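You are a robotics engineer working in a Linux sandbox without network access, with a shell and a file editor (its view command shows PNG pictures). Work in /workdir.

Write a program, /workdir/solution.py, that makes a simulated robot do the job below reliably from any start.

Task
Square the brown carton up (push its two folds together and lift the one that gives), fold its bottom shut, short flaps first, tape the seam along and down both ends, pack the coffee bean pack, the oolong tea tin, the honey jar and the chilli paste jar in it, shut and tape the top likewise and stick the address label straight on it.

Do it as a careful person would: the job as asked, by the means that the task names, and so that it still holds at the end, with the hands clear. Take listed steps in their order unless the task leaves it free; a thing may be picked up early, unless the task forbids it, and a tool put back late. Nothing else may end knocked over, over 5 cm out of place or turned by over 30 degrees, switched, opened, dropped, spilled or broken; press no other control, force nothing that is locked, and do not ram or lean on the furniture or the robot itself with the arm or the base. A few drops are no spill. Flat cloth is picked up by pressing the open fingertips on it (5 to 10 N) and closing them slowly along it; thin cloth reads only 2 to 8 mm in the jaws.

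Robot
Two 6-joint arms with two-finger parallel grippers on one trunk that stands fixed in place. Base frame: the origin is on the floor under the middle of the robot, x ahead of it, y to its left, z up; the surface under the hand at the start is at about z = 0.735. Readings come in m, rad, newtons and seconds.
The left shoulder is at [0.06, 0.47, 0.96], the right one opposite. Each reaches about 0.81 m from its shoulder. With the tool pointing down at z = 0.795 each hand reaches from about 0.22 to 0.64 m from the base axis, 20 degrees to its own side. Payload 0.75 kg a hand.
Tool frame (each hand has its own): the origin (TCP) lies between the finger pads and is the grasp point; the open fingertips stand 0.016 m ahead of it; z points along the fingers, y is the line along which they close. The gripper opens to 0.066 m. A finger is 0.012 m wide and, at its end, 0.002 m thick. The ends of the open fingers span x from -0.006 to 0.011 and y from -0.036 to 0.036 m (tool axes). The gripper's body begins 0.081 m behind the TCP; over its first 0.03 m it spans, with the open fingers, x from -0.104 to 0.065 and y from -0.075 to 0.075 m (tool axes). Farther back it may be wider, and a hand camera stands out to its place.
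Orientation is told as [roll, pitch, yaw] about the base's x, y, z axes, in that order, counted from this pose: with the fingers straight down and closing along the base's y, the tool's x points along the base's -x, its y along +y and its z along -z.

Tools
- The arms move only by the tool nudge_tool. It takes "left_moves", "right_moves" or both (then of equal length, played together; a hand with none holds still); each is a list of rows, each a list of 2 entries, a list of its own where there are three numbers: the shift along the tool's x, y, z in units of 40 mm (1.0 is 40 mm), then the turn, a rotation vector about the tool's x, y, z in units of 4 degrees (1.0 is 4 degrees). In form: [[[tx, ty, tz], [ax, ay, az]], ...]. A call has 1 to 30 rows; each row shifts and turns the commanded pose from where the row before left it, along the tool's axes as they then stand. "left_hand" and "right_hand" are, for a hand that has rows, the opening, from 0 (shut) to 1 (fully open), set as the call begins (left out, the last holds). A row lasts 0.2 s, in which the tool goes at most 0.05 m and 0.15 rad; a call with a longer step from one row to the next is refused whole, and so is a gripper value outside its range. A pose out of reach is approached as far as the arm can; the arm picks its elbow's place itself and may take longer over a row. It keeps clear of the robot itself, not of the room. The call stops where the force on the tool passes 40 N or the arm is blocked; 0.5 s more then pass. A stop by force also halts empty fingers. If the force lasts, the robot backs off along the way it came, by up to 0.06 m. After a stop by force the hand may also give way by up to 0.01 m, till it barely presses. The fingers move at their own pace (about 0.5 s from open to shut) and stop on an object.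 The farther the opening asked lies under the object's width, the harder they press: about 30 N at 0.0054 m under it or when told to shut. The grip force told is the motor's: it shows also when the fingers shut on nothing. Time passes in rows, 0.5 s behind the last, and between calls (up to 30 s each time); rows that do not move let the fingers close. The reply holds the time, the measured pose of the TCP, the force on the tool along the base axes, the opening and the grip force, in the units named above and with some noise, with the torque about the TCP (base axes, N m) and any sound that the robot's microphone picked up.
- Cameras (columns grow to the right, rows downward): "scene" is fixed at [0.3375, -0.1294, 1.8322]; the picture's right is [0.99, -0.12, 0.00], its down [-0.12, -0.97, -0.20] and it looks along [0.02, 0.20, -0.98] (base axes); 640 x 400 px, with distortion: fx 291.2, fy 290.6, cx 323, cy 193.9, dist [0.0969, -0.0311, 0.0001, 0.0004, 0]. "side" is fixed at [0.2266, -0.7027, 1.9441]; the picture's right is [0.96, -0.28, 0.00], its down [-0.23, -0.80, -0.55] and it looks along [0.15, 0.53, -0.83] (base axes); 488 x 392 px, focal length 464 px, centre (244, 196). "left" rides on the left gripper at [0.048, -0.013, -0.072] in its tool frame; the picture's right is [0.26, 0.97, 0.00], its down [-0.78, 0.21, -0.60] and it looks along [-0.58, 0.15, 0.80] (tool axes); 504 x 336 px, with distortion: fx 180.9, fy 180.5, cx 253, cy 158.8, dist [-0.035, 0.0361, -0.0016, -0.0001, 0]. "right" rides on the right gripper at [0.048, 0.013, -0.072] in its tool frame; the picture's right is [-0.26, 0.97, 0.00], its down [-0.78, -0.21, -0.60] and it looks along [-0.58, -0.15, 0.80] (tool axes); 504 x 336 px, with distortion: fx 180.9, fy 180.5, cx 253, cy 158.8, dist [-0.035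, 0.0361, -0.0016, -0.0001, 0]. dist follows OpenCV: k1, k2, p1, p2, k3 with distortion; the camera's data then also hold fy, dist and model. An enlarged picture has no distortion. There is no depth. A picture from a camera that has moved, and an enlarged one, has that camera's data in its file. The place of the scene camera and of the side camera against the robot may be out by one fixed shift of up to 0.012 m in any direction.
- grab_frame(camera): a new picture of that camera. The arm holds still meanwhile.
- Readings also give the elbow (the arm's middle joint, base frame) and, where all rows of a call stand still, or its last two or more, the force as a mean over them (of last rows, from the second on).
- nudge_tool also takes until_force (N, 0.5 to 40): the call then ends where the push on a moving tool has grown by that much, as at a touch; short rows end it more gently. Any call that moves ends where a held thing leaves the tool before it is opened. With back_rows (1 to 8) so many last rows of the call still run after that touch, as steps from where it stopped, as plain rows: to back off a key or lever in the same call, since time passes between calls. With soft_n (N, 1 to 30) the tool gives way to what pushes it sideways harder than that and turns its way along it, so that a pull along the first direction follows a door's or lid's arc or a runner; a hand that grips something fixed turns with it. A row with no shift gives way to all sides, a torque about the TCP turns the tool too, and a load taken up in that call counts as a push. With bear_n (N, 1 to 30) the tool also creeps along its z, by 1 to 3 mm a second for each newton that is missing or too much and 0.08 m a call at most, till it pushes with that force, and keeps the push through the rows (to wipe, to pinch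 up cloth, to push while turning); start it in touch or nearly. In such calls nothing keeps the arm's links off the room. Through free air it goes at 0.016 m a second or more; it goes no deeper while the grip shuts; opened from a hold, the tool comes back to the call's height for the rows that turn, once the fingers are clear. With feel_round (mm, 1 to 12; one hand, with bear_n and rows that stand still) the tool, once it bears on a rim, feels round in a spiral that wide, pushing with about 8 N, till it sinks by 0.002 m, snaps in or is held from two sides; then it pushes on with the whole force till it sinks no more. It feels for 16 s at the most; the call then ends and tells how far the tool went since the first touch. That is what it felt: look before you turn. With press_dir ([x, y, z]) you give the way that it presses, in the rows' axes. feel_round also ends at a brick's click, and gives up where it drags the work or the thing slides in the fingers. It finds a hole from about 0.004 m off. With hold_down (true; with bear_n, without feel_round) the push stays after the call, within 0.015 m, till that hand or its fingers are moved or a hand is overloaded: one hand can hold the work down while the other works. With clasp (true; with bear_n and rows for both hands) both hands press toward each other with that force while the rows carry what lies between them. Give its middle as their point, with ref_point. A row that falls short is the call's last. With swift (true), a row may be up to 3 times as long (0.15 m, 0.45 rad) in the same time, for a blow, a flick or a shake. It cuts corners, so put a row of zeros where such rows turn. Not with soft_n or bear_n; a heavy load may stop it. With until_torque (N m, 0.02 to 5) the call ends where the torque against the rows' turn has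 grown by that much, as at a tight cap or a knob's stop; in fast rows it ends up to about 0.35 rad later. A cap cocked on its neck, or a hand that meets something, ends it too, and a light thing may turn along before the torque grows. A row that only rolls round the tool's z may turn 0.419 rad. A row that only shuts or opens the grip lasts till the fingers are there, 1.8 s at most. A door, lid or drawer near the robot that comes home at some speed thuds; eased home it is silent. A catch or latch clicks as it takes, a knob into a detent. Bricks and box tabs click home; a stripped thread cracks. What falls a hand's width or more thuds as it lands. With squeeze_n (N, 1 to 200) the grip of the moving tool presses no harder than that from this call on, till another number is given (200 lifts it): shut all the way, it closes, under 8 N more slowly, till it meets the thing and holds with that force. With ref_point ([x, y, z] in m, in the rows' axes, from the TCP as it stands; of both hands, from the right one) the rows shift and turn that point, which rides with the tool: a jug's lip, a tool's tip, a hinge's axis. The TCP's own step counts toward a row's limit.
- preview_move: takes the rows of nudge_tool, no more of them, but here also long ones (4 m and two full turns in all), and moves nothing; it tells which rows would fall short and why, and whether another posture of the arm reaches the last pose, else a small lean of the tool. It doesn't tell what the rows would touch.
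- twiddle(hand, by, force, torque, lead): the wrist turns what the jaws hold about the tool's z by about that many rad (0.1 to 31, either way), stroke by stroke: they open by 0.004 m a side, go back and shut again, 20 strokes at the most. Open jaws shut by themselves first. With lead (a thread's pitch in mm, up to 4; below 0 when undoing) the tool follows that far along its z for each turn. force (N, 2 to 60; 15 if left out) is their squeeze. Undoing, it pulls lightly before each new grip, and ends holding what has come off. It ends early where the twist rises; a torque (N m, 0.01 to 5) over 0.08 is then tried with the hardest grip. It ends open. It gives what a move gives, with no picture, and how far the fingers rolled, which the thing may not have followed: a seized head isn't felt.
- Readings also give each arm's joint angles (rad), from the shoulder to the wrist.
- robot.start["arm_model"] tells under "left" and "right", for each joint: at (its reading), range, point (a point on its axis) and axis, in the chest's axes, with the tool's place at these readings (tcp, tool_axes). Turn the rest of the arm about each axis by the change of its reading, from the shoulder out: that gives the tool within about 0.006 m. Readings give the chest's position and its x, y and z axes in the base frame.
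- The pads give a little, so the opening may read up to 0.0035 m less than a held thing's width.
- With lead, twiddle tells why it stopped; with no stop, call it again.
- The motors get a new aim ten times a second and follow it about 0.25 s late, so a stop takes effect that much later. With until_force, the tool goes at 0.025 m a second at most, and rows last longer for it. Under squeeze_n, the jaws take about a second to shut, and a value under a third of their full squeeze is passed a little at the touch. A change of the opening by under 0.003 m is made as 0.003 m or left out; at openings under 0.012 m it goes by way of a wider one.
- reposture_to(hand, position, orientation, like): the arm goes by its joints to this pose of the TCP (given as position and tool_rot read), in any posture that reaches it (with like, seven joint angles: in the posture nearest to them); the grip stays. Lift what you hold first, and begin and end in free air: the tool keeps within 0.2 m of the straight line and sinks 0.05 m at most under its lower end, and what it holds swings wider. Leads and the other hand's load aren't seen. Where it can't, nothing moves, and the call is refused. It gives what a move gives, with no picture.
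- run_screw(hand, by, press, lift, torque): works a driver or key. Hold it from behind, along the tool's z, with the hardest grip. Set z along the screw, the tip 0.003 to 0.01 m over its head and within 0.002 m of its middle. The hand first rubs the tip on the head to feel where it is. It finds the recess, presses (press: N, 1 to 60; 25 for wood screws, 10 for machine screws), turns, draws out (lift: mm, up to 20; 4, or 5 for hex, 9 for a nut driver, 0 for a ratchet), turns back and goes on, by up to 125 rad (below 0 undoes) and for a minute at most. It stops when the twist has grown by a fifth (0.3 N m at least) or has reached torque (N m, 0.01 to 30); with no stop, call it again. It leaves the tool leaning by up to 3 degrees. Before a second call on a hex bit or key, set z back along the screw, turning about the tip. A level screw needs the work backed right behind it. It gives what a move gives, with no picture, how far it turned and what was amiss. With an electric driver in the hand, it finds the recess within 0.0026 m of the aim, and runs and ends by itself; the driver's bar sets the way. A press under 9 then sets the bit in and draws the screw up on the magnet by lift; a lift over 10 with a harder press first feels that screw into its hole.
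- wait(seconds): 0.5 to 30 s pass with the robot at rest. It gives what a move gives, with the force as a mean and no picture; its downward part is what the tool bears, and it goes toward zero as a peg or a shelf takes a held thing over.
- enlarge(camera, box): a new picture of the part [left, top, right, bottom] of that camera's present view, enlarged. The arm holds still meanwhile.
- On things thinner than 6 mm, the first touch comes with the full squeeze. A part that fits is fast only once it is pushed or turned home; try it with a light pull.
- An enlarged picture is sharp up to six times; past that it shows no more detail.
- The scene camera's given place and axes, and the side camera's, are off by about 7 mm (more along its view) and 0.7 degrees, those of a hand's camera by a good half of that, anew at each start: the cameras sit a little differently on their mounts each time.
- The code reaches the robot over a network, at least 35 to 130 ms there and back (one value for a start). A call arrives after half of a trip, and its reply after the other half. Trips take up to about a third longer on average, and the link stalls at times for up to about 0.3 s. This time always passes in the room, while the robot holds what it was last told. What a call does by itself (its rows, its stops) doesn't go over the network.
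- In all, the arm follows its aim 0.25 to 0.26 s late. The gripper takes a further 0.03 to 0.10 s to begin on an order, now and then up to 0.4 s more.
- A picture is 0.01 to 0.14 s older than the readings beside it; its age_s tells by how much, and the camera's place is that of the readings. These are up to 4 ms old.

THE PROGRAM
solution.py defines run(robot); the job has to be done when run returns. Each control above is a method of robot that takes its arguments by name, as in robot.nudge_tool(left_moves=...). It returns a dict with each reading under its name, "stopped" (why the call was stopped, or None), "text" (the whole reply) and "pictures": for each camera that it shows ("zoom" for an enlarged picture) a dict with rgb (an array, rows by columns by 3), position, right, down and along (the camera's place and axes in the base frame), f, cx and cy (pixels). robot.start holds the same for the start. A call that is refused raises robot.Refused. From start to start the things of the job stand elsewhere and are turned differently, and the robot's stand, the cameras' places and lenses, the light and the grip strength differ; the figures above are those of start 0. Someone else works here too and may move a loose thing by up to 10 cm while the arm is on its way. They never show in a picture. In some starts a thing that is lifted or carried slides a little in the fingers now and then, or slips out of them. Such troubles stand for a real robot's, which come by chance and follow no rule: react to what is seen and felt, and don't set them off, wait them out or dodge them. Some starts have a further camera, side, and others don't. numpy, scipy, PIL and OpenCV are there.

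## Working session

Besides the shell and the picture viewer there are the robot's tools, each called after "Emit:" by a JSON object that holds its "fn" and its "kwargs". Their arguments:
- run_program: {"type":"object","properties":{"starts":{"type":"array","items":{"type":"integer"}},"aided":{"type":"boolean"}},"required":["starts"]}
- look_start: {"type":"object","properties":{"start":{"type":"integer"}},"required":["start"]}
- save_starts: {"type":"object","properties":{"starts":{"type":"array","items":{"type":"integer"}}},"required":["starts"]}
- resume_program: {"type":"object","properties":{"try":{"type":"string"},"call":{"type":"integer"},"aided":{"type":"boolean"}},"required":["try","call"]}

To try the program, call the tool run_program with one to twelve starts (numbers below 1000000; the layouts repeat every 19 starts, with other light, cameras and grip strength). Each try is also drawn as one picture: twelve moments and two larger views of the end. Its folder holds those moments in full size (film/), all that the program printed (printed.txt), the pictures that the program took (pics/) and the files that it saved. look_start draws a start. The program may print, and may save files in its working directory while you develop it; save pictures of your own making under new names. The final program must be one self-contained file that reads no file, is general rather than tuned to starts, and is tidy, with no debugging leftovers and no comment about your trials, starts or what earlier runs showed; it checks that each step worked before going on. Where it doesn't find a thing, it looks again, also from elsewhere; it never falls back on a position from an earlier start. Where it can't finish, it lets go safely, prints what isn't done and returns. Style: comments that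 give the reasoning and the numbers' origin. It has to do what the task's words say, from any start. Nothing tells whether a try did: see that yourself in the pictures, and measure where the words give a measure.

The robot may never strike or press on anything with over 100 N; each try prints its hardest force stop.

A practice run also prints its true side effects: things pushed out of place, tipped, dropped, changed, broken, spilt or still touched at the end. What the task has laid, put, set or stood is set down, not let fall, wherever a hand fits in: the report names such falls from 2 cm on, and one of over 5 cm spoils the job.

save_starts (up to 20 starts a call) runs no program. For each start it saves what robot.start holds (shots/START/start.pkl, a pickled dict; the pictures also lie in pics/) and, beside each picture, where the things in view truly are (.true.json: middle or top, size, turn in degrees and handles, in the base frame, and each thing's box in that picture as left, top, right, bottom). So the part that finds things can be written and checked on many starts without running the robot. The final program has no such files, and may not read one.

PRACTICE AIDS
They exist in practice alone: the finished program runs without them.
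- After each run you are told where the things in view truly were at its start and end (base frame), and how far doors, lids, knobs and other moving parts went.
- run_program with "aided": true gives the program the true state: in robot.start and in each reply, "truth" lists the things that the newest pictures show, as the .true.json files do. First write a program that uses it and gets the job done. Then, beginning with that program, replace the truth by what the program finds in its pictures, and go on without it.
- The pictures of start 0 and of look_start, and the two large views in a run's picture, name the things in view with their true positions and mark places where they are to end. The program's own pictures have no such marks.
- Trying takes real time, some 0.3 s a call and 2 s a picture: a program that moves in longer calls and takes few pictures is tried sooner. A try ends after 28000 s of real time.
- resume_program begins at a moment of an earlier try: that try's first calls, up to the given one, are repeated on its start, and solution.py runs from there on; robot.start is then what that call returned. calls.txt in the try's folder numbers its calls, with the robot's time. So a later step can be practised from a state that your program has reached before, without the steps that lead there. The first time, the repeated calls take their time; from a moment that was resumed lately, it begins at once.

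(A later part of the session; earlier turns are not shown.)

```bash
cd /workdir && cat src/b_rig.py
```

```text
# -------------------------------------------------------------------- motion

# The soft joints come to rest short of their command: by their friction, against the way they last moved, and by
# their sag. Both are added to the command beforehand. The figures are command minus reading in free moves; at the
# shoulder they grow with the lever (m) on which the arm's weight hangs.
FRICTION = vec(0.15, 0.5, 0.4, 0.1, 0.2, 0.1) * DEG
SAG = vec(0, 0, 0.2, 0, 0, 0) * DEG
FRICTION_PER_LEVER = vec(0, 1.4, 0, 0, 0, 0) * DEG
SAG_PER_LEVER = vec(0, 2.2, 0, 0, 0, 0) * DEG
STIFFNESS = vec(170, 140, 240, 52, 140, 13)     # N m/rad: the motors' torque over command minus reading
MAX_OPENING = 0.066
POINT = vec(0, 0, TIP)

# For planning, a hand is a set of balls [x, y, z, radius] in tool axes, after the task's figures and the hand cameras'
# pictures: one finger (counted from its pad), then the rail, the two camera housings, the motor and the wrist.
FINGER_BALLS = np.array([[0, 0.002, 0.012, 0.005], [0, 0.004, 0, 0.008], [0, 0.009, -0.02, 0.014],
                         [0, 0.014, -0.045, 0.02], [0, 0.016, -0.065, 0.022]])
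HAND_BALLS = np.array([[0, y, -0.088, 0.026] for y in (-0.054, -0.018, 0.018, 0.054)] + [
    [0.05, 0, -0.08, 0.022], [-0.045, 0, -0.115, 0.025], [-0.082, 0, -0.125, 0.032],
    [0, 0, -0.125, 0.04], [0, 0, -0.165, 0.036], [0, 0, -0.2, 0.04]])
NO_BALLS = np.zeros((0, 4))


def hand_balls(opening):
    finger = FINGER_BALLS + vec(0, opening / 2, 0, 0)
    return np.r_[finger, finger * vec(1, -1, 1, 1), HAND_BALLS]


def balls_at(pose, balls):
    return np.c_[pose[0] + balls[:, :3] @ pose[1].T, balls[:, 3]]


def ball_gap(a, b):
    return float((np.linalg.norm(a[:, None, :3] - b[None, :, :3], axis=2) - a[:, None, 3] - b[None, :, 3]).min())


class Room:
    """The things to keep clear of, by name. Each is a list of boxes: (pose, half sizes, radius of the upright edges)."""

    def __init__(self):
        self.things = {}
        self.put("table", BASE, (vec(0.6, 0, TABLE - 0.2), vec(0.8, 1.5, 0.2)))
        self.put("platform", BASE, (vec(-0.08, 0, 0.8), vec(0.25, 0.7, 0.08)))      # the plate that bears the arms
        self.put("mast", BASE, (vec(-0.2, 0, 1.2), vec(0.1, 0.2, 0.5)))

    def put(self, name, pose, *boxes):
        """Each box is (centre, half sizes) or (centre, half sizes, radius) in the frame of the pose."""
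        self.things[name] = [((place(pose, centre), pose[1]), half, sum(radius)) for centre, half, *radius in boxes]

    def remove(self, *names):
        for name in names:
            self.things.pop(name, None)

    def gaps(self, balls, skip=()):
        """For balls of any array shape: the distance of each from the nearest thing."""
        out = np.inf
        for name, boxes in self.things.items():
            for (centre, axes), half, radius in boxes if name not in skip else ():
                d = np.abs((balls[..., :3] - centre) @ axes) - half + vec(radius, radius, 0)
                beside = np.linalg.norm(np.maximum(d[..., :2], 0), axis=-1) + np.minimum(d[..., :2].max(-1), 0) - radius
                inside = np.minimum(np.maximum(beside, d[..., 2]), 0)
                out = np.minimum(out, np.hypot(np.maximum(beside, 0), np.maximum(d[..., 2], 0)) + inside)
        return out - balls[..., 3]

    def corners(self, *names):
        return [placed(pose, block(0, half)) for name in names for pose, half, _ in self.things.get(name, ())]


class Arm:
    """What is known of one arm. True joint angles are the readings plus `offset`."""

    def __init__(self, hand, reading):
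        self.hand = hand
        self.offset = np.zeros(6)
        self.base = np.zeros(3)         # by how much the shoulder stands off its given place
        self.trim = np.zeros((6, 2))    # for each joint: the bias and the friction that it shows beyond the figures
        self.doubt = np.tile(np.diag([0.4 * DEG, 0.15 * DEG]) ** 2, (6, 1, 1))     # and their covariance
        self.load = NO_BALLS            # what the hand carries
        self.restart(reading)

    def restart(self, reading):
        """At the start and after a stop the robot's commanded pose is the measured one."""
        self.goal = reading             # the joint readings that are aimed at
        self.command = forward(self.hand, reading)      # copy of the robot's commanded pose, from which its rows count
        self.way = np.zeros(6)          # -1..1 for each joint: the side of its friction that it leans on
        self.doubt[:, 0, 0] += (0.3 * DEG) ** 2

    def aim(self, q):
        """Makes q the goal and returns the pose to command for it."""
        self.way = np.clip(self.way + np.clip((q - self.goal) / (0.06 * DEG), -1, 1), -1, 1)
        self.doubt[:, 0, 0] += (0.07 * DEG) ** 2 * np.abs(q - self.goal).max() / DEG / 3
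        self.goal = q
        elbow, wrist, (tcp, _) = links(self.hand, q)
        lever = (0.5 * elbow + 0.5 * wrist + 0.25 * tcp - 1.25 * SHOULDER[self.hand]) @ rot_z(SIGN[self.hand] * q[0])[:, 0]
        friction = FRICTION + FRICTION_PER_LEVER * lever + self.trim[:, 1]
        return forward(self.hand, q + friction * self.way - SAG - SAG_PER_LEVER * lever + self.trim[:, 0])

    def learn(self, reading, before):
        """A Kalman step on the trim, from the joints that were sliding in a free move or fell short of their goal."""
        for j, miss in enumerate(np.clip(self.goal - reading, -1.5 * DEG, 1.5 * DEG)):
            way = self.way[j]
            if abs(way) == 1 and (miss * way > 0 or (reading[j] - before[j]) * way > 0.2 * DEG):
                seen = self.doubt[j] @ vec(1, way)
                gain = seen / (seen @ vec(1, way) + (0.12 * DEG) ** 2)
                self.trim[j] += gain * miss
                self.doubt[j] += np.diag([(0.08 * DEG) ** 2, 0]) - np.outer(gain, seen)

    def tool(self, q):
        """The true pose of the tool at the joint readings q."""
        return shifted(forward(self.hand, q + self.offset), self.base)

    def postures(self, pose):
        return [q - self.offset for q in postures(self.hand, shifted(pose, -self.base))]

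    def solve(self, pose, near):
        """Joint readings for a true pose, in the posture nearest to `near`; None if there is none."""
        return min(self.postures(pose), key=lambda q: np.abs(q - near).sum(), default=None)

    def track(self, poses, start):
        """Joint readings along closely spaced poses; None where the arm cannot follow them without a jump."""
        out = []
        for pose in poses:
            q = self.solve(pose, start)
            if q is None or slack(q) < 0.04 or np.abs(q - start).max() > 0.7:
                return None
            out.append(q)
            start = q
        return out

    @staticmethod
    def sweep(start, end):
        """Closely spaced joint readings from start to end, each joint turning its own way.

        Rows tell only the tool's pose, which does not fix the forearm's roll while the wrist is straight. So that roll
        waits there, the hand's roll standing in for it, and the straight wrist itself is stepped over in one row."""
        track = np.linspace(start, end, 400)
        share = np.cumsum(np.clip(np.abs(track[:, 4]) - 0.1, 0.001, 0.4))
        late = start[3] + (end[3] - start[3]) * (share - share[0]) / (share[-1] - share[0]) - track[:, 3]
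        track += np.outer(late, vec(0, 0, 0, 1, 0, -1))
        kept = [start]
        for q in track[np.abs(track[:, 4]) > 0.045]:
            if np.abs(q - kept[-1]).max() > 0.085 or abs(q[4]) < 0.05 < abs(kept[-1][4]) or q[4] * kept[-1][4] < 0:
                kept.append(q)
        return np.array(kept[1:] + [end])

    def balls(self, q, opening):
        """Hand, load and forearm at the joint readings q."""
        elbow, wrist, tool = links(self.hand, q + self.offset)
        forearm = [[*(wrist + (elbow - wrist) * t), 0.04] for t in (0.2, 0.4, 0.6, 0.8, 1.0)]
        return np.r_[balls_at(tool, np.r_[hand_balls(opening), self.load]), forearm] + [*self.base, 0]


class Rig:
    """Moves both arms in true coordinates and keeps the newest readings."""

    def __init__(self, robot):
        self.robot = robot
        self.room = Room()
        self.reading = robot.start
        self.arms = {hand: Arm(hand, self.joints(hand)) for hand in HANDS}
        self.before = {hand: self.joints(hand) for hand in HANDS}      # the joints before the last call
        self.trail = []                 # while something is held: the goals of the hands that hold it, since the grasp
        self.heard = ""                 # what the microphone has picked up

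    def joints(self, hand):
        """The joint readings, made to agree with the TCP's position, which is read five times as finely."""
        q = np.delete(vec(*self.reading[hand + "_joint angles"]), 2)
        near = [p for p in postures(hand, (vec(*self.reading[hand + "_position"]), forward(hand, q)[1]))
                if np.abs(p - q).max() < 2 * DEG]
        return near[0] if near else q

    def pose(self, hand):
        """Where the tool truly is."""
        return self.arms[hand].tool(self.joints(hand))

    def goal(self, hand):
        """Where the tool was last sent."""
        return self.arms[hand].tool(self.arms[hand].goal)

    def width(self, hand):
        return self.reading[hand + "_width"]

    def force(self, hand):
        return vec(*self.reading[hand + "_ft_force"])

    def send(self, commands, opening=None, **options):
        """Plays commanded poses as rows, 30 to a call. Returns False if the robot stopped or fell short."""
        commands = self.sample(commands, 0.048, 0.145, {hand: self.arms[hand].command for hand in commands})
        count = len(next(iter(commands.values())))
        for first in range(0, count, 30):
            call = dict(options)
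            for hand, poses in commands.items():
                arm, rows = self.arms[hand], []
                for pose in poses[first:first + 30]:
                    shift, turn = compose(invert(arm.command), pose)
                    rows.append([(shift / 0.04).tolist(), (rotvec(turn) / (4 * DEG)).tolist()])
                    arm.command = pose
                call[hand + "_moves"] = rows
                if opening and hand in opening:
                    call[hand + "_hand"] = float(np.clip(opening[hand] / MAX_OPENING, 0, 1))
            self.before.update({hand: self.joints(hand) for hand in commands})
            self.reading = self.robot.nudge_tool(**call)
            log_move(self, commands)  # DEV
            self.heard += " ".join(line for line in self.reading["text"].splitlines() if line.startswith("heard"))
            if self.reading["stopped"] or "out of reach" in self.reading["text"]:
                for hand in commands:
                    self.arms[hand].restart(self.joints(hand))
                if "left the tool" in str(self.reading["stopped"]):
                    raise Slip("a thing has slipped out of the fingers")
                return False
        return True

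    def follow(self, tracks, opening=None, **options):
        """Plays tracks of joint readings."""
        if self.trail and set(self.trail[0]) <= set(tracks):
            self.trail += [dict(zip(self.trail[0], goals)) for goals in zip(*(tracks[hand] for hand in self.trail[0]))]
        return self.send({hand: [self.arms[hand].aim(q) for q in track] for hand, track in tracks.items()},
                         opening, **options)

    def sample(self, routes, step, turn, starts=None):
        """Cuts routes (lists of poses, equally long for both hands) into steps that the hands take together."""
        out = {hand: [starts[hand] if starts else self.goal(hand)] for hand in routes}
        for i in range(len(next(iter(routes.values())))):
            legs = {hand: (out[hand][-1], route[i]) for hand, route in routes.items()}
            n = int(np.ceil(max(max(norm(b[0] - a[0]) / step, norm(rotvec(a[1].T @ b[1])) / turn, 0.5)
                                for a, b in legs.values())))
            for hand, (a, b) in legs.items():
                out[hand] += [between(a, b, (k + 1) / n) for k in range(n)]
        return {hand: poses[1:] for hand, poses in out.items()}

    def plan(self, hand, route, roll=None):
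        """The track of joint readings along a route, or None. Of two wrist postures with slack, the nearer is taken.

        With `roll`, the track has to begin with the forearm's roll within a good quarter turn of that."""
        arm = self.arms[hand]
        poses = route[:1] + self.sample({hand: route[1:]}, 0.03, 0.15, {hand: route[0]})[hand]
        tracks = [arm.track(poses, q) for q in arm.postures(route[0]) if roll is None or abs(q[3] - roll) < 1.75]
        return max((t for t in tracks if t), default=None,
                   key=lambda t: min(0.3, *map(slack, t)) - 0.02 * np.abs(t[0] - arm.goal).sum())

    def move(self, routes, step=0.025, turn=0.11, opening=None, **options):
        """Takes one or both tools in straight lines through the given poses; step and turn are per 0.2 s row."""
        routes = {hand: route if isinstance(route, list) else [route] for hand, route in routes.items()}
        tracks = {}
        for hand, poses in self.sample(routes, step, turn).items():
            tracks[hand] = self.arms[hand].track(poses, self.arms[hand].goal)
            if tracks[hand] is None:
                raise Trouble(f"the {hand} arm cannot reach along the way it needs")
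        if not self.follow(tracks, opening, **options):
            raise Stop("a hand has met something")

    def swivel(self, shifts):
        """Makes small level shifts with the first joint alone: the tools slide sideways too, but keep their height."""
        tracks = {}
        for hand, shift in shifts.items():
            per_radian = SIGN[hand] * np.cross(Z, self.goal(hand)[0] - SHOULDER[hand]) @ unit(shift)
            tracks[hand] = [self.arms[hand].goal + np.eye(6)[0] * t * norm(shift) / per_radian for t in (0.25, 0.5, 0.75, 1)]
        return self.follow(tracks)

    def pressing(self, hand, pose, force):
        """The pose to aim at so that the fingertips, which are held at `pose`, push with that force."""
        q = self.arms[hand].solve(pose, self.arms[hand].goal)
        if q is None:
            return pose
        tips = np.array([place(forward(hand, q + change), POINT) for change in np.eye(7, 6) * 1e-4])
        levers = (tips[:6] - tips[6]) / 1e-4
        return shifted(pose, levers @ force / STIFFNESS @ levers)

    def miss(self, hand, point=POINT):
        """From where that point of the tool was sent to where it is."""
        return place(self.pose(hand), point) - place(self.goal(hand), point)

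    def settle(self, *hands, point=POINT, within=0.0015, rounds=4):
        """In free air: learns from what is left between goal and reading, and works it off at that point of the tool.

        A hand that still misses by 4 mm leans on something. What it has learnt is then dropped, and False returned."""
        trims = {hand: self.arms[hand].trim.copy() for hand in hands}
        for left in range(rounds, -1, -1):
            tracks = {}
            for hand in hands:
                arm, q = self.arms[hand], self.joints(hand)
                arm.learn(q, self.before[hand])
                self.before[hand] = q
                if left and (np.abs(self.miss(hand, point)) > within).any():
                    miss = arm.goal - q
                    arm.way = np.where(np.abs(miss) > 0.07 * DEG, np.sign(miss), 0.5 * arm.way)
                    tracks[hand] = [arm.goal] * 2
            if not tracks or not self.follow(tracks):
                break
            hands = tuple(tracks)
        held = [hand for hand in trims if norm(self.miss(hand, point)) > 0.004]
        for hand in held:
            self.arms[hand].trim = trims[hand]
        return not held

    def grip(self, opening, rows=3, **options):
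        """Sets the openings (m) while the arms stand still."""
        return self.send({hand: [self.arms[hand].command] * rows for hand in opening}, opening, **options)

    def take(self, hands, width, squeeze=200):
        """Shuts hands on a thing of that width. The pads give by 3.5 mm; shut on nothing, they read 0."""
        self.grip({hand: 0 for hand in hands}, 3 if squeeze == 200 else 6, squeeze_n=squeeze)
        self.trail = [{hand: self.arms[hand].goal for hand in hands}]
        self.check_hold(width)

    def check_hold(self, width):
        if not all(max(width - 0.006, 0.001) < self.width(hand) < width + 0.005 for hand in self.trail[0]):
            raise Slip("the fingers do not hold what they should")

    def release(self, opening):
        hands, self.trail = self.trail[0], []
        self.grip({hand: opening for hand in hands}, squeeze_n=200)

    def retrace(self):
        """Takes what is held back the way it came, to where it was picked up."""
        trail, hands = self.trail, self.trail[0]
        here = np.argmin([sum(np.abs(goals[hand] - self.arms[hand].goal).sum() for hand in hands) for goals in trail])
        self.follow({hand: [goals[hand] for goals in trail[here::-1]] for hand in hands})

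    def swing(self, hand, q, point=None):
        """Goes evenly by the joints to the joint readings q: unlike a straight move, this can pass the straight wrist.

        With a `point` of the tool, the first three joints bend the way so that this point goes in a flat arc."""
        arm = self.arms[hand]
        for _ in range(3):
            track = list(arm.sweep(arm.goal, q))
            if point is not None:
                line = np.linspace(place(arm.tool(arm.goal), point), place(arm.tool(q), point), len(track) + 1)[1:]
                for p, target, t in zip(track, line, np.linspace(0, np.pi, len(track) + 1)[1:]):
                    target = target + Z * 0.025 * np.sin(t)
                    p[:3] = least_squares(lambda x: place(arm.tool(np.r_[x, p[3:]]), point) - target, p[:3]).x
            if self.joints(hand)[4] * q[4] < 0:
                # Rows tell only the tool's pose, not which way the wrist is to bend. A short move by the joints does.
                before = [p for p in track if p[4] * q[4] < 0 and abs(p[4]) > 0.12]
                across, *track = [p for p in track if p[4] * q[4] > 0 and abs(p[4]) > 0.12] + [q, q]
                if before and not self.follow({hand: before}) and self.reading["stopped"]:
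                    break
                self.reposture(hand, across)
            if self.follow({hand: track}) and np.abs(self.joints(hand) - q).max() < 0.3:
                return
            if self.reading["stopped"]:
                break
            arm.goal = self.joints(hand)
        raise Stop(f"the {hand} arm does not get into the posture it needs")

    def reposture(self, hand, q):
        arm = self.arms[hand]
        pose = arm.aim(q)
        try:
            self.reading = self.robot.reposture_to(
                hand=hand, position=pose[0].tolist(), like=np.insert(q, 2, 0.0).tolist(),
                orientation=Rotation.from_matrix(pose[1] @ DOWN).as_euler("xyz").tolist())
        except self.robot.Refused:
            P("   !! REFUSED reposture", hand, q, self.joints(hand), sys.exc_info()[1])  # DEV
            return
        log_move(self, [hand], 'reposture' if np.abs(self.joints(hand) - q).max() > .15 else None)  # DEV
        arm.command = pose
        if self.reading["stopped"]:
            arm.restart(self.joints(hand))
            raise Stop(f"the {hand} arm has met something")

    # ------------------------------------------------------------ planning

    def gaps(self, hand, track, skip=(), opening=None):
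        """For each posture of a track: how far the arm is from the room's things and, unless skipped, the other arm."""
        opening = self.width(hand) if opening is None else opening
        balls = np.array([self.arms[hand].balls(q, opening) for q in track])
        gaps = self.room.gaps(balls, skip).min(axis=1)
        other = other_hand(hand)
        if other not in skip:
            there = self.arms[other].balls(self.arms[other].goal, self.width(other))
            gaps = np.minimum(gaps, [ball_gap(b, there) for b in balls])
        return gaps

    def arm_balls(self, hand, q=None):
        """Balls that cover a whole arm and its load in a picture."""
        arm = self.arms[hand]
        q = self.joints(hand) if q is None else q
        elbow, wrist, _ = links(hand, q + arm.offset)
        limbs = np.r_[np.linspace(wrist, elbow, 9), np.linspace(elbow, SHOULDER[hand], 9)]
        return np.r_[arm.balls(q, self.width(hand)), np.c_[limbs, [0.045] * 18]] + vec(0, 0, 0, 0.006)

    def withdraw(self, hand):
        """Draws a hand straight out from among the things, till it has 25 mm of room, by the way with the most room."""
        arm, pose = self.arms[hand], self.goal(hand)
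        if self.gaps(hand, [arm.goal])[0] > 0.025:
            return
        back, out = -pose[1][:, 2], Y * SIDE[hand]
        best = -np.inf, None
        for way, rows in product((Z, back, Z + back, Z + out, Z + back + out, Z - X), (2, 4, 6, 8)):
            track = arm.track([shifted(pose, unit(way) * 0.016 * (row + 1)) for row in range(rows)], arm.goal)
            if track:
                lack = np.minimum(self.gaps(hand, track) - 0.03, 0)
                best = max(best, (lack.sum() + 8 * lack[-1] - 0.0005 * rows, track), key=lambda pair: pair[0])
        if best[1]:
            self.follow({hand: best[1]})

    def merit(self, hand, route, skip=(), opening=None, roll=None):
        """(merit, track) of a route. 1 is 0.22 rad of slack and 12 mm of room or more; under 0 it does not work."""
        track = self.plan(hand, route, roll)
        if track is None:
            return -9.0, None
        return min(min(map(slack, track)) / 0.22, self.gaps(hand, track, skip, opening).min() / 0.012, 1.0), track

    def best(self, options, routes_of, skip=(), opening=None, enough=1.0):
        """(merit, choice) of the first option whose routes ({hand: poses}) are good enough, else of the best one.

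        The choice is the option with its routes and tracks; None if even the best comes over 5 mm into a thing."""
        best = -0.4, None
        for option in options:
            routes, tracks, worst = routes_of(option), {}, 1.0
            for hand, route in routes.items():
                if worst > best[0]:
                    merit, tracks[hand] = self.merit(hand, route, tuple(skip) + tuple(routes), opening)
                    worst = min(worst, merit)
            if worst > best[0]:
                best = worst, (option, routes, tracks)
            if worst >= enough:
                break
        return best

    def choose(self, options, routes_of, what, skip=(), opening=None):
        best = self.best(options, routes_of, skip, opening)
        log_choice(what, best)  # DEV
        if best[1] is None:
            raise Trouble(f"there is no room or reach to {what}")
        return best[1]

    def travel(self, hand, q, skip=()):
        """Takes a hand through free air to the joint readings q: straight if it can, else by the joints and round."""
        arm = self.arms[hand]
        start, end = self.goal(hand), arm.tool(q)
        ends = self.gaps(hand, [arm.goal, q], skip)

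        def margin(track):
            # 30 mm of room are wanted, less near an end that has less itself.
            at = np.array([arm.tool(p)[0] for p in track])
            wanted = np.minimum(0.03, np.minimum(ends[0] + 0.3 * np.linalg.norm(at - start[0], axis=1),
                                                 ends[1] + 0.3 * np.linalg.norm(at - end[0], axis=1)))
            return (self.gaps(hand, track, skip) - wanted).min()

        line = arm.track(self.sample({hand: [end]}, 0.035, 0.12)[hand], arm.goal)
        if line and np.abs(line[-1] - q).max() < 0.01 and min(map(slack, line)) > min(0.2, slack(q), slack(arm.goal)) - 0.02 \
                and margin(line) > -0.004:
            if self.follow({hand: line}):
                return
            if self.reading["stopped"]:
                raise Stop(f"the {hand} arm has met something")
        best = -0.02, None
        for stops in self.detours(hand, q):
            legs = zip([arm.goal] + stops, stops)
            value = margin([p for a, b in legs for p in arm.sweep(a, b)])
            if value > best[0]:
                best = value, stops
            if value > -0.004:
                break
        if best[1] is None:
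            raise Trouble(f"the {hand} arm finds no free way")
        for stop in best[1]:
            self.swing(hand, stop)

    def detours(self, hand, q):
        """Lists of stops that end at q, the short ones first: none, then over the start, over the end and over both."""
        arm = self.arms[hand]

        def over(p):
            pose = arm.tool(p)
            home = unit((SHOULDER[hand] - pose[0]) * vec(1, 1, 0))
            found = [arm.solve(shifted(pose, Z * up + home * back), p)
                     for up, back in ((0.08, 0), (0.08, 0.08), (0.16, 0.05), (0.16, 0.15), (0.25, 0.05), (0.25, 0.15), (0.04, 0.2))]
            return [f for f in found if f is not None and slack(f) > 0.04]

        first, last = over(arm.goal), over(q)
        ways = [[q]] + [[p, q] for p in first + last] + [[a, b, q] for a in first for b in last]
        return sorted(ways, key=lambda way: len(way) + np.abs(np.diff([arm.goal] + way, axis=0))[:, :3].sum())

    def enter(self, options, routes_of, what, skip=(), opening=None):
        """Chooses among routes and takes the hands to their first poses; returns the option and its routes."""
        option, routes, tracks = self.choose(options, routes_of, what, skip, opening)
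        for hand in routes:
            self.withdraw(hand)
        if opening is not None and any(abs(self.width(hand) - opening) > 0.004 for hand in routes):
            self.grip({hand: opening for hand in routes}, rows=1)
        for hand, track in tracks.items():
            self.travel(hand, track[0])
        return option, routes
```

```bash
cd /workdir && cat src/c3_eyes.py && cat x/devtools.py
```

```text
# -------------------------------------------------------------------- things

LONG, WIDE, HALF_HIGH, CARD, FLAP = 0.1118, 0.0768, 0.051, 0.0035, 0.076
FLAT = vec(0.1255, 0.186, 0.005)
ROLLER, ROLLER_RADIUS = vec(0.1055, -0.0612, 0), 0.012
GUN_HALF = 0.029
HUB = circle(Z * GUN_HALF, 0.0365)
HANDLE = block(vec(-0.125, -0.026, 0), vec(0.065, 0.0095, 0.019))
LABEL, LABEL_HEIGHT = vec(0.057, 0.038, 0), 0.81
TRAY = vec(0.093, 0.093, 0.007)
TRAY_FLOOR = TABLE + 0.005
GOODS = {"coffee bean pack": (0.052, 0.036, 0.078, -0.088), "chilli paste jar": (0.052, 0.052, 0.05, -0.041),
         "honey jar": (0.048, 0.048, 0.062, 0.012), "oolong tea tin": (0.05, 0.05, 0.072, 0.073)}


GUN_GRASP = vec(-0.073, -0.026, 0.004), rot_z(np.pi) @ DOWN
# The rims that the hand's camera sees of the held gun: the hub's, and the tape roll's upper and lower one.
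GUN_RIMS = np.array([[rot_z(angle * DEG) @ vec(radius, 0, z) for angle in np.linspace(*arc, 24)]
                     for radius, z, arc in ((0.0363, 0.025, (110, 280)), (0.0524, 0.024, (110, 280)), (0.0524, -0.024, (165, 205)))])


def outline(name):
    """Lines round a thing's top, in its own frame."""
    if name == "gun":
        return np.array([circle(Z * 0.025, 0.0363), circle(Z * 0.024, 0.0524)])
    half, z = (LABEL, 0) if name == "label" else (vec(*GOODS[name][:2], 0) / 2, GOODS[name][2])
    if half[0] == half[1]:
        return circle(Z * z, half[0])[None]
    corners = half * np.array([(1, 1, 0), (-1, 1, 0), (-1, -1, 0), (1, -1, 0)]) + Z * z
    return np.linspace(corners, np.roll(corners, 1, 0), 12, axis=1)[:, 1:-1]


class Colours:
    """Evidence (-1 to 1) for each material in a picture. The tints count from the table's wood, which takes out the
    camera's colour cast; the card is 0.10 less warm than the wood, white and grey 0.27 less warm and 0.3 less yellow."""

    def __init__(self, rgb, wood):
        self.light, self.warm, self.yellow = (tint - own for tint, own in zip(tints(rgb), wood))
        self.clipped = rgb[..., 0] > 250
        self.grey = np.minimum(ramp(-self.warm, 0.1, 0.2), ramp(-self.yellow, 0.1, 0.22))
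        self.red = ramp(self.warm - self.yellow, 0.2, 0.6)
        self.white = np.minimum(self.grey, ramp(blur(rgb.min(-1), 0.8) / min(np.exp(wood[0] + 0.5), 255), 0.6, 0.9))
        self.black = np.minimum(self.grey, ramp(-self.light, 0.3, 0.7))
        card = np.minimum(ramp(-self.warm, 0.01, 0.09), ramp(-np.abs(self.yellow), -0.16, -0.08))
        self.card = np.float32(np.where((self.grey > 0) | self.clipped & (card > -0.5), 0, card))


def wood_tints(plan):
    light, warm, yellow = (tint[plan.shown] for tint in tints(plan.rgb))
    brown = (np.abs(warm - 0.28) < 0.17) & (np.abs(yellow - 0.3) < 0.15)
    return np.median(light[brown]), np.percentile(warm[brown], 65), np.median(yellow[brown])


def outline_step(plan, outline, outward, width=0.0015):
    """A score for shifts and turns of an outline: the mean step in colour across it."""
    log = np.log(blur(plan.rgb, 0.8) + 8)

    def score(pose):
        outer, inner = (sampled(log, plan.pixels(placed(pose, outline + outward * side))) for side in (width, -width))
        return np.sqrt(np.linalg.norm(outer - inner, axis=1)).mean()
    return score


def find_flat(views, wood, near, reach):
    plan = Plan(views, vec(*near[:2], TABLE + FLAT[2]), reach)
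    card = Colours(plan.rgb, wood).card
    _, pose = plan.find(card, box_pattern(*FLAT[:2], 0.02), 245, range(-42, 43, 6))
    solid = block(0, FLAT)
    score, pose = polished(pose, lambda p: total(card, plan.cover([placed(p, solid)])), (0.006, 0.006, 0.05))
    return score / max(total(np.abs(card), plan.cover([placed(pose, solid)])), 8000), pose


def find_gun(views, wood, near, reach):
    plan = Plan(views, vec(*near[:2], TABLE + 2 * GUN_HALF), reach)
    seen = Colours(plan.rgb, wood)
    _, (at, _) = plan.find(seen.red, disc_pattern(0.037, 0.014), 52)
    roller = np.r_[circle(ROLLER + Z * GUN_HALF, ROLLER_RADIUS), circle(ROLLER - Z * GUN_HALF, ROLLER_RADIUS)]

    def score(pose):
        return total(seen.red, plan.cover([placed(pose, HUB), placed(pose, HANDLE)])) + total(seen.black, plan.cover([placed(pose, roller)]))

    pose = max(((at - Z * GUN_HALF, rot_z(yaw * DEG)) for yaw in range(-180, 180, 4)), key=score)
    best, pose = polished(pose, score, (0.002, 0.002, 0.04))
    return best / 7500, pose


def find_label(views, wood, near, reach, height=LABEL_HEIGHT):
    plan = Plan(views, vec(*near[:2], height), reach)
    white = cv2.morphologyEx(Colours(plan.rgb, wood).white, cv2.MORPH_CLOSE, np.ones((9, 9), np.uint8))
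    score, pose = plan.find(white, box_pattern(*LABEL[:2]), 85, range(-90, 90, 10))
    return score / 2, polished(pose, lambda p: total(white, plan.cover([placed(p, block(0, LABEL))])), (0.002, 0.002, 0.08))[1]


def word_pattern(u, v):
    """The word COFFEE on the pack's top, in mm as it is printed: its strokes against their gaps and the paper round it."""
    u, v = u * 1000, v * 1000
    off = [np.abs(np.hypot(u + 18.1, v) - 3.1) + 9 * ((u > -17) & (np.abs(v) < 1.5)), np.abs(np.hypot(u + 10.1, v) - 3.2)]
    for stem, arms in ((-4.3, (0, 3.2)), (2.4, (0, 3.2)), (9.2, (-3.2, 0, 3.2)), (16.6, (-3.2, 0, 3.2))):
        off += [np.hypot(u - stem, v - np.clip(v, -3.2, 3.2))] + [np.hypot(u - np.clip(u, stem, stem + 4.4), v - arm) for arm in arms]
    off, line = np.min(off, axis=0), (np.abs(u) < 22) & (np.abs(v) < 4)
    return against(off < 0.6, line & (off > 1.1)) + 0.4 * against(line, (np.abs(u) < 23) & (np.abs(np.abs(v) - 10) < 4))


def find_good(views, wood, near, reach, name):
    width, length, height = GOODS[name][:3]
    plan = Plan(views, vec(*near[:2], TRAY_FLOOR + height), reach)
    seen = Colours(plan.rgb, wood)
    if width == length:
        rough = blur(np.abs(seen.light - blur(seen.light, 2)), 1)
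        # The metal lid is pale or brown by what it mirrors, but keeps yellowness - 0.6 warmth between 0.24 and 0.3.
        gold = np.min([ramp(-np.abs(seen.yellow - 0.6 * seen.warm - 0.29), -0.17, -0.08),
                       ramp(-np.abs(seen.warm - 0.04), -0.3, -0.2), ramp(-rough, -0.06, -0.03)], axis=0)
        lid = {"chilli paste jar": seen.red, "honey jar": seen.black, "oolong tea tin": gold}[name]
        score, pose = plan.find(lid, disc_pattern(width / 2), 36)
        ring = circle(0, 1, 72)
        step = outline_step(plan, ring * width / 2, ring)
        inside = np.r_[ring * (width / 2 - 0.006), ring[::2] * width / 4]
        pose = max((nudged(pose, (x / 1000, y / 1000, 0)) for x, y in product(range(-15, 16), repeat=2)),
                   key=lambda p: step(p) - 3 * sampled(rough, plan.pixels(placed(p, inside))).mean())
    else:
        # The pack has the colour of the wood, so it is known by the word on its top.
        ink = cv2.morphologyEx(np.log(plan.rgb[..., 1] + np.float32(8)), cv2.MORPH_BLACKHAT, np.ones((7, 7), np.uint8))
        score, pose = plan.find(ramp(ink / (cv2.dilate(ink, np.ones((7, 7))) + 0.1), 0.1, 0.6), word_pattern, 32, range(0, 360, 3))
    return score / 2, shifted(pose, -Z * height)


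def find_tray(views, wood, near, goods):
    plan = Plan(views, vec(*near[:2], TABLE + 2 * TRAY[2]), (0.25, 0.25))
    seen = Colours(plan.rgb, wood)
    wicker = ramp(blur(np.abs(seen.light - blur(seen.light, 2)), 2), 0.01, 0.06) * (seen.grey < 0) * (1 - plan.cover(goods))
    return shifted(plan.find(wicker, box_pattern(*TRAY[:2]), 150, range(0, 90, 3))[1], -Z * TRAY[2])


def find_leaflet(table, wood):
    """The foot of the leaflet that leans behind the things: the longest near edge of the largest white patch."""
    seen = Colours(table.rgb, wood)
    white = grown(seen.grey > 0, 3) & (seen.light > -0.45) & (table.grid[..., 0] > 0.56)
    patches = cv2.findContours(np.uint8(white), cv2.RETR_EXTERNAL, cv2.CHAIN_APPROX_SIMPLE)[0]
    patch = max(patches, key=cv2.contourArea, default=None)
    if patch is None or cv2.contourArea(patch) < 8000:
        return None
    corners = np.array([table.grid[row, col] for col, row in cv2.approxPolyDP(cv2.convexHull(patch), 6, True)[:, 0]])
    a, b = max(zip(corners, np.roll(corners, 1, 0)), key=lambda edge: abs(edge[0][1] - edge[1][1]) - 3 * (edge[0][0] + edge[1][0]) / 2)
    return (a + b) / 2, rot_z(wrap(heading(b - a) - np.pi / 2, np.pi))


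def find_corner(table, wood):
    """The table's near left corner, where the wood begins beside the darker, redder floor."""
    seen = Colours(table.rgb, wood)
    top = (np.abs(seen.yellow) < 0.12) & (np.abs(seen.warm) < 0.15) & (seen.light > -0.6) & table.shown
    row = np.argmax(top[:, np.abs(table.grid[0, :, 1] - 0.1) < 0.4].mean(1) > 0.5)
    return table.grid[row, np.nonzero(top[row + 10:row + 280].mean(0) > 0.2)[0].max(initial=0)]
# appended after the sources in dev builds
import pickle,json,os,time,sys,glob,copy,traceback
np.set_printoptions(precision=4,suppress=True,linewidth=190)
_LOG=None
QUIET=[True]
DRY=bool(os.environ.get('DRY'))
def P(*a):
    global _LOG
    if _LOG is None: _LOG=open('log.txt','a')
    print(*a,file=_LOG,flush=True)
def log_move(rig,hands,tag=None):
    r=rig.reading
    if not DRY and not r['stopped'] and 'out of reach' not in r['text']:
        with open('moves.pkl','ab') as f:
            for h in hands: a=rig.arms[h]; pickle.dump((h,a.command,rig.joints(h),a.goal,a.way,rig.force(h),vec(*r[h+'_ft_torque']),len(a.load)),f)
    extra=[l for l in r['text'].split('\n') if not l.startswith(('time','left_','right_','chest','left joints','right joints','stops so far')) and l]
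    if tag: extra.append(tag)
    if QUIET[0] and not extra: return
    if extra and all(e.startswith('heard') for e in extra) and QUIET[0]: P(f'   #{rig.robot.n}',*extra); return
    for h in hands:
        (p,R),(gp,gR)=rig.pose(h),rig.goal(h)
        P(f"#{rig.robot.n} t={r['time']} {h[0]} {np.round(gp,3)} e{np.round((p-gp)*1000).astype(int)} r{np.round(rotvec(R@gR.T)/DEG,1)} F{rig.force(h)} w{r[h+'_width']} {r[h+'_finger_force']} q{np.round(rig.joints(h),2)}")
    if extra: P('   !!',[f.name for f in traceback.extract_stack()[:-1] if f.name in Job.__dict__ or f.name in('travel','swing','settle')][-3:],extra)
_M=[1]
def log_choice(what,best): _M[0]=best[0]; P('   CHOICE',what,round(best[0],2),best[1] and np.round(best[1][0],3) if isinstance(best[1] and best[1][0],float) else str(best[1] and best[1][0]).replace('np.float64',''))
FRAME=[0,0,0]
def mine(t):
    t=dict(t); R=rot_z(FRAME[0]*DEG); f=lambda p:[round(float(v),4) for v in R@vec(*p)+vec(FRAME[1],FRAME[2],0)]
    for k in('centre','pivot','top'):
        if k in t: t[k]=f(t[k])
    if 'handles' in t: t['handles']=[f(p) for p in t['handles']]
    if 'yaw' in t: t['yaw']=round(t['yaw']+FRAME[0],1)
    return t
class Counted:
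    def __init__(s,robot,n=0): s._r=robot; s.n=n; s.start=robot.start; s.Refused=robot.Refused; s.truth={}; s._t(robot.start)
    def _t(s,r):
        if r.get('truth'): s.truth={t['name'].replace('brown carton ',''):mine(t) for t in r['truth']}
    def __getattr__(s,k):
        f=getattr(s._r,k)
        def g(**kw):
            r=f(**kw); s.n+=1; s._t(r); return r
        return g
def truths(start):
    tr={}
    for f in glob.glob(f'/workdir/shots/{start%19}/pics/*.true.json')+glob.glob(f'/workdir/shots/{start%19+19}/pics/*.true.json'):
        d=json.load(open(f))
        for t in (d if isinstance(d,list) else d.get('things',d)): tr[t['name']]=t
    return {n:mine(t) for n,t in tr.items()}
def true_pose(T,name):
    "pose in my conventions of gun, label, flat carton, goods"
    t=T.get({'gun':'red tape gun','label':'address label','carton':'brown carton'}.get(name,name))
    if not t: return None
    c=vec(*t['centre']); R=rot_z((t['yaw']+(90 if name in('label','carton') else 0))*DEG)
    if name=='gun': return c-R@vec(-.036,-.0095,0),R
    if name=='carton': return vec(*(c+R@vec(0,-.075,0))[:2],TABLE+FLAT[2]),R
    return (c,R) if name=='label' else (c-Z*GOODS[name][2]/2,R)
def true_carton(T,guess):
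    "the true carton in the frame nearest to the guess, and which flaps were listed"
    th=next((T[n]['now'] if n!='back wall' else 180-T[n]['now'] for n in('left wall','right wall','back wall') if n in T),90-guess.skew)*DEG
    up=vec(np.cos(th),0,np.sin(th))*WIDE
    loc={'brown carton':-up,'back wall':up,'left wall':-X*LONG,'right wall':X*LONG}
    for e,s in(('bottom',-1),('top',1)):
        for n,p in(('front',Y*s*.051-up),('back',Y*s*.051+up),('left',vec(-LONG,s*.046,0)),('right',vec(LONG,s*.046,0))): loc[f'{n} {e} flap']=p
    names=[n for n in loc if n in T]
    A=np.array([loc[n] for n in names]);B=np.array([T[n]['pivot' if 'flap' in n else 'centre'] for n in names])
    if len(A)<3 or np.linalg.svd(A-A.mean(0))[1][1]<.02: return None,None
    R=Rotation.align_vectors(B-B.mean(0),A-A.mean(0))[0].as_matrix(); c=B.mean(0)-R@A.mean(0)
    axes=min((np.c_[np.cross(R[:,0]*a,R[:,1]*b),R[:,0]*a,R[:,1]*b] for a in(1,-1) for b in(1,-1)),key=lambda m:norm(rotvec(m.T@guess.top[1])))
    d=axes.T@R@up; ang=[list(guess.upper),list(guess.lower)]; known=np.zeros((2,4),bool)
    for n in names:
        if 'flap' in n:
            p=axes.T@R@loc[n]; e=int(p[2]<0); i=(0 if p[0]>0 else 1) if n[0] in 'fb' else (2 if p[1]>0 else 3); ang[e][i]=round(T[n]['now'],1); known[e,i]=True
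    return Carton((c+axes[:,2]*HALF_HIGH,axes),np.arctan2(-d[1]*np.sign(d[0]),abs(d[0]))/DEG,tuple(ang[0]),tuple(ang[1])),known
def show(c):
    z=c.top[1][:,2]
    return f"{np.round(c.top[0],3)} yaw {heading(c.top[1][:,1])/DEG-90:.1f} tilt {np.arccos(np.clip(z[2],-1,1))/DEG:.0f} skew {c.skew:.0f} up {np.round(c.upper).astype(int)} low {np.round(c.lower).astype(int)}"
def gunpose(rig,grasp,hand='right'):
    "grasp (tool in gun frame) refitted from the truth"
    g=rig.robot.truth.get('red tape gun')
    if not g: P('   (no gun truth)'); return grasp
    tool=rig.pose(hand)
    def mk(x): return grasp[0]+vec(x[0],0,x[1]),rot_y(x[2])@grasp[1]@rot(vec(x[3],0,x[4]))
    def res(x):
        G=compose(tool,invert(mk(x)))
        return np.r_[place(G,vec(-.036,-.0095,0))-g['centre'],place(G,vec(-.128,-.026,0))-g['handles'][0],x[:2]*.2,x[3:]*.01]
    f=least_squares(res,np.zeros(5)); out=mk(f.x); z=out[1][:,2]
    P('   GUN phi',round(np.arctan2(z[0],-z[2])/DEG,1),'at',out[0],'wobble',np.round(f.x[3:]/DEG,1),'res',np.round(f.fun[:6]*1000),'w',rig.width(hand))
    return out
def pack_view(v):
    v=copy.copy(v); v.hidden=np.packbits(v.hidden>0); v.rgb=cv2.imencode('.jpg',v.rgb,[cv2.IMWRITE_JPEG_QUALITY,96,cv2.IMWRITE_JPEG_SAMPLING_FACTOR,cv2.IMWRITE_JPEG_SAMPLING_FACTOR_444])[1]; return v
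def records(path):
    out=[]
    with open(path+'/rec.pkl','rb') as f:
        while True:
            try: out.append(pickle.load(f))
            except EOFError: return out
def unpack(r):
    v=copy.copy(r['view']); v.rgb=cv2.imdecode(v.rgb,1); n=v.rgb.shape[:2]
    v.hidden=np.unpackbits(v.hidden)[:n[0]*n[1]].reshape(n) if hasattr(v,'hidden') else np.zeros(n,np.uint8); return v
class Recording:
    "mix-in: notes, records and checkpoints"
    step=''
    def record(s,kind,name,view,**more):
        rig=s.rig; T=rig.robot.truth; true,known=true_carton(T,s.carton) if T else (None,None)
        r=dict(kind=kind,name=name,step=s.step,n=rig.robot.n,view=pack_view(view),T=T,guess=s.carton,true=true,known=known,at=dict(s.at),wood=s.wood,
               tools={h:rig.pose(h) for h in HANDS},q={h:rig.joints(h)+rig.arms[h].offset for h in HANDS},w={h:rig.width(h) for h in HANDS},load=len(rig.arms['right'].load),**more)
        with open('rec.pkl','ab') as f: pickle.dump(r,f)
        return r
    def carton_view(s): return s.cameras.zoom(place(s.carton.top,-Z*.04),.24)
    def note(s,tag,skew=None):
        if DRY: return
        rig=s.rig; r=s.record('note',tag,s.carton_view()); t=f"   > #{rig.robot.n} {tag}: "+(show(r['true']) if r['true'] else '?')
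        if tag.startswith('label') and 'address label' in r['T']: l=r['T']['address label']; t+=f" label {l['centre']} {l['yaw']} {l['tilt']} {l['foot_top_z']}"
        if s.step in [n.split()[0] for n in GOODS]: t+=str([(l['centre'],l['yaw'],l['tilt']) for n,l in r['T'].items() if n.startswith(s.step)])
        P(t,*[np.round(rig.miss(h)*1000).astype(int) for h in HANDS],[rig.width(h) for h in HANDS])
        if skew is not None and r['true'] and abs(r['true'].skew-skew)>15: raise Trouble('DEV: not opened')
    def stage(s,name):
        if DRY: return
        job=s.job; rb=s.rig.robot; s.rig.robot=None
        pickle.dump((job,rb.n,list(FRAME)),open(f'ck_{name}.pkl','wb')); s.rig.robot=rb; P('CK',name,rb.n,'t',s.rig.reading['time'])
def cerr(c,r):
    true=r['true']
    if not true: return 'no truth'
    mid=lambda c:place(c.top,-Z*HALF_HIGH)
    e=np.r_[(mid(c)-mid(true))[:2]*1000,wrap(heading(c.top[1][:,1])-heading(true.top[1][:,1]))/DEG,c.skew-true.skew,np.where(r['known'][0],np.subtract(c.upper,true.upper),0)]
    return ('!! ' if (np.abs(e[:6])>[4,4,2,5,10,10]).any() else '')+'err '+str(np.round(e).astype(int))+(' low '+str(np.round(true.lower).astype(int)) if max(np.abs(np.subtract(true.lower,c.lower)))>8 else '')+(' TILT' if true.top[1][:,2]@c.top[1][:,2]<.997 else '')
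class DevEyes(Recording,Eyes):
    "the real eyes, with the truth beside them in the log"
    def told(s,name,view,score,pose,wide,more=''):
        r=s.record('look',name,view,found=pose,others=list(s.others),score=score,wide=wide)
        if name=='carton': P(f'   CARTON #{r["n"]}','WIDE'*wide,more,show(pose),cerr(pose,r)); return
        t=true_pose(r['T'],name); err=t and np.round(np.r_[(pose[0]-t[0])[:2]*1000,wrap(heading(pose[1][:,0])-heading(t[1][:,0]),np.pi)/DEG*(name in('gun','label','coffee bean pack'))],1)
        P('   SEEN','WIDE'*wide,name,round(score,2),np.round(pose[0],3),round(heading(pose[1][:,0])/DEG),'moved',np.round((pose[0]-s.at[name][0])*1000),'err',err,'!!'*bool(t and norm(err[:2])>4))
    def told_moved(s,name,view,out,*more):
        s.record('moved' if name=='carton' else 'hand',name,view,more=more); P('   !! MOVED' if out else '   LOOK still',name,*more)
    def told_gun(s,view,evidence,numbers,grasp):
        r=s.record('gun','gun',view,found=grasp); t=r['T'].get('red tape gun'); G=compose(s.rig.pose('right'),invert(grasp))
        P('   GUN %.2f phi %.0f'%(evidence,numbers[0]/DEG),np.round(numbers[1:3]*1000),np.round(numbers[3:]/DEG),t and np.round(np.r_[G[1].T@(place(G,vec(-.036,-.0095,0))-t['centre']),G[1].T@(place(G,vec(-.128,-.026,0))-t['handles'][0])]*1000).astype(int))
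class DryEyes(Recording,Eyes):
    def view_of(s,*a): pass
    def find(s,*a): return True
    def moved(s,*a): return False
    def gun_in_hand(s): return GUN_GRASP[0],rot_y(-float(os.environ.get('PHI',27))*DEG)@GUN_GRASP[1]
def fit_frame(eyes):
    eyes.rig.robot.grab_frame(camera='scene'); T=eyes.rig.robot.truth
    pairs=[(true_pose(T,n)[0][:2],p[0][:2]) for n,p in [*eyes.at.items(),('carton',eyes.carton.flat())] if true_pose(T,n)]; a,b=map(np.array,zip(*pairs))
    f=least_squares(lambda x:(a@rot_z(x[0]*DEG)[:2,:2].T+x[1:]-b).ravel()*1000,np.zeros(3),loss='soft_l1'); FRAME[:]=f.x; P('FRAME',f.x,'res',np.round(f.fun))
def new_job(robot,kind=DevEyes,cache=True):
    if DRY:
        rig=Rig(Counted(robot)); eyes=DryEyes(rig); job=eyes.job=Job(rig,eyes); rig.check_hold=lambda w:None
        rig.room.things,eyes.at,eyes.corner,eyes.carton=pickle.load(open(f'/workdir/x/lay/{robot.number%19}.pkl','rb')); eyes.enter('carton',eyes.at.pop('carton')); job.park(*HANDS); return job
    rig=Rig(Counted(robot)); eyes=kind(rig); job=eyes.job=Job(rig,eyes); c=eyes.cameras
    f='/workdir/x/cache/%s.pkl'%'_'.join('%.4f'%v for v in c.given.pose[0])
    if cache and os.path.exists(f):
        c.scene_error,c.mount_error,arms=pickle.load(open(f,'rb'))
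        for h in HANDS: rig.arms[h].offset,rig.arms[h].base=arms[h]
        rig.room.put("all", BASE, (vec(0.6, 0, 0.78), vec(0.6, 1, 0.05)), (vec(0.8, 0, 0.87), vec(0.17, 0.8, 0.17)),(vec(0.8, 0.8, 1), vec(0.31, 0.29, 1)))
        job.park(*HANDS); rig.room.remove('all'); eyes.take_stock()
    else:
        job.get_ready()
        out=(c.scene_error,c.mount_error,{h:(rig.arms[h].offset,rig.arms[h].base) for h in HANDS})
        try: pickle.dump(out,open(f,'wb'))
        except OSError: pickle.dump(out,open('cache_'+os.path.basename(f),'wb'))
    if robot.start.get('truth'): fit_frame(eyes)
    eyes.stage('ready'); return job
def resume(robot,run,name,kind=None):
    job,n,FRAME[:]=pickle.load(open(f'/workdir/runs/{run}/ck_{name}.pkl','rb'))
    job.rig.robot=Counted(robot,n); Fake.rig=job.rig
    if kind: job.eyes.__class__=kind
    return job
def go(job,first=None,last=None):
    steps=job.steps(); names=[s[0] for s in steps]
    for name,*step in steps[names.index(first) if first else 0:names.index(last)+1 if last else None]:
        job.eyes.step=name; P('STEP',name)
        try: job.attempt(name,*step)
        except Exception as e:
            if not isinstance(e,Trouble): P(traceback.format_exc()); DRY and traceback.print_exc()
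            P('TROUBLE',name,e); job.eyes.note('trouble')
            if DRY: print('TROUBLE',name,e)
            return False
        job.eyes.stage(name)
    job.park(*HANDS); job.eyes.note('end'); P('DONE'); return True
class Fake:
    "kinematic stand-in for dry runs of experiments"
    Refused=type('Refused',(Exception,),{})
    def __init__(s,start):
        s.number=start; s.start=pickle.load(open(f'/workdir/shots/{start%19}/start.pkl','rb')); s.start.pop('truth',0)
        s.r=dict(s.start); s.r['text']=''; s.r['stopped']=None; s.rows=0
    def _go(s,**kw):
        for h in HANDS:
            s.r[h+'_joint angles']=np.insert(Fake.rig.arms[h].goal,2,0); s.r[h+'_position']=forward(h,Fake.rig.arms[h].goal)[0]
            if h+'_hand' in kw: s.r[h+'_width']=kw[h+'_hand']*MAX_OPENING
        s.rows+=max(len(kw.get('left_moves',[])),len(kw.get('right_moves',[])))+3; s.r['time']=s.rows*.2
        return dict(s.r)
    nudge_tool=reposture_to=wait=_go
_init=Rig.__init__
def _init2(s,*a): _init(s,*a); Fake.rig=s
Rig.__init__=_init2
_track=Arm.track
def _track2(s,poses,start):
    out=_track(s,poses,start)
    if out is None and sys._getframe(1).f_code.co_name=='move':
        for i,p in enumerate(poses):
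            q=s.solve(p,start)
            if q is None or slack(q)<.04 or np.abs(q-start).max()>.7: P('TRACK FAIL',s.hand,i,len(poses),p[0],'z',p[1][:,2],'q',q,'from',start); break
            start=q
    return out
Arm.track=_track2
_choose=Rig.choose
def explain(s,options,routes_of,what,skip,opening):
    best=None; reach={}
    for o in options:
        routes=routes_of(o); sk=tuple(skip)+tuple(routes); ms={h:s.merit(h,r,sk,opening) for h,r in routes.items()}; m=min(v[0] for v in ms.values())
        m-=.01*sum(not postures(h,p) for h,r in routes.items() for p in r)
        if best is None or m>best[0]: best=m,o,routes,ms,sk
    m,o,routes,ms,sk=best; out=f'WHY {what} {m:.2f} {o}'.replace('np.float64','')
    for hand,(mm,tr) in ms.items():
        if tr is None: out+=f' | {hand} no track '+str([round(max(map(slack,postures(hand,p)),default=-9),2) for p in routes[hand]])
        elif mm<1:
            B=np.array([s.arms[hand].balls(q,s.width(hand) if opening is None else opening) for q in tr]); g={n:s.room.gaps(B,[k for k in s.room.things if k!=n]) for n in s.room.things if n not in sk}
            k=int(np.argmin([slack(q) for q in tr]))
            out+=f' | {hand} slack {slack(tr[k]):.2f} @{k}/{len(tr)} '+(str(np.round(tr[k],1)) if slack(tr[k])<.2 else '')+' '.join(f'{n[:6]} {v.min()*1000:.0f}@{v.min(1).argmin()} b{v.min(0).argmin()}' for n,v in g.items() if v.min()<.012)
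    P(out)
    if DRY: print(out)
def _choose2(s,options,routes_of,what,skip=(),opening=None):
    try: out=_choose(s,options,routes_of,what,skip,opening)
    except Trouble:
        explain(s,options,routes_of,what,skip,opening)
        raise
    if os.environ.get('WHY') and os.environ['WHY'] in what and _M[0]<.6: explain(s,[out[0]],routes_of,what,skip,opening)
    return out
Rig.choose=_choose2
```

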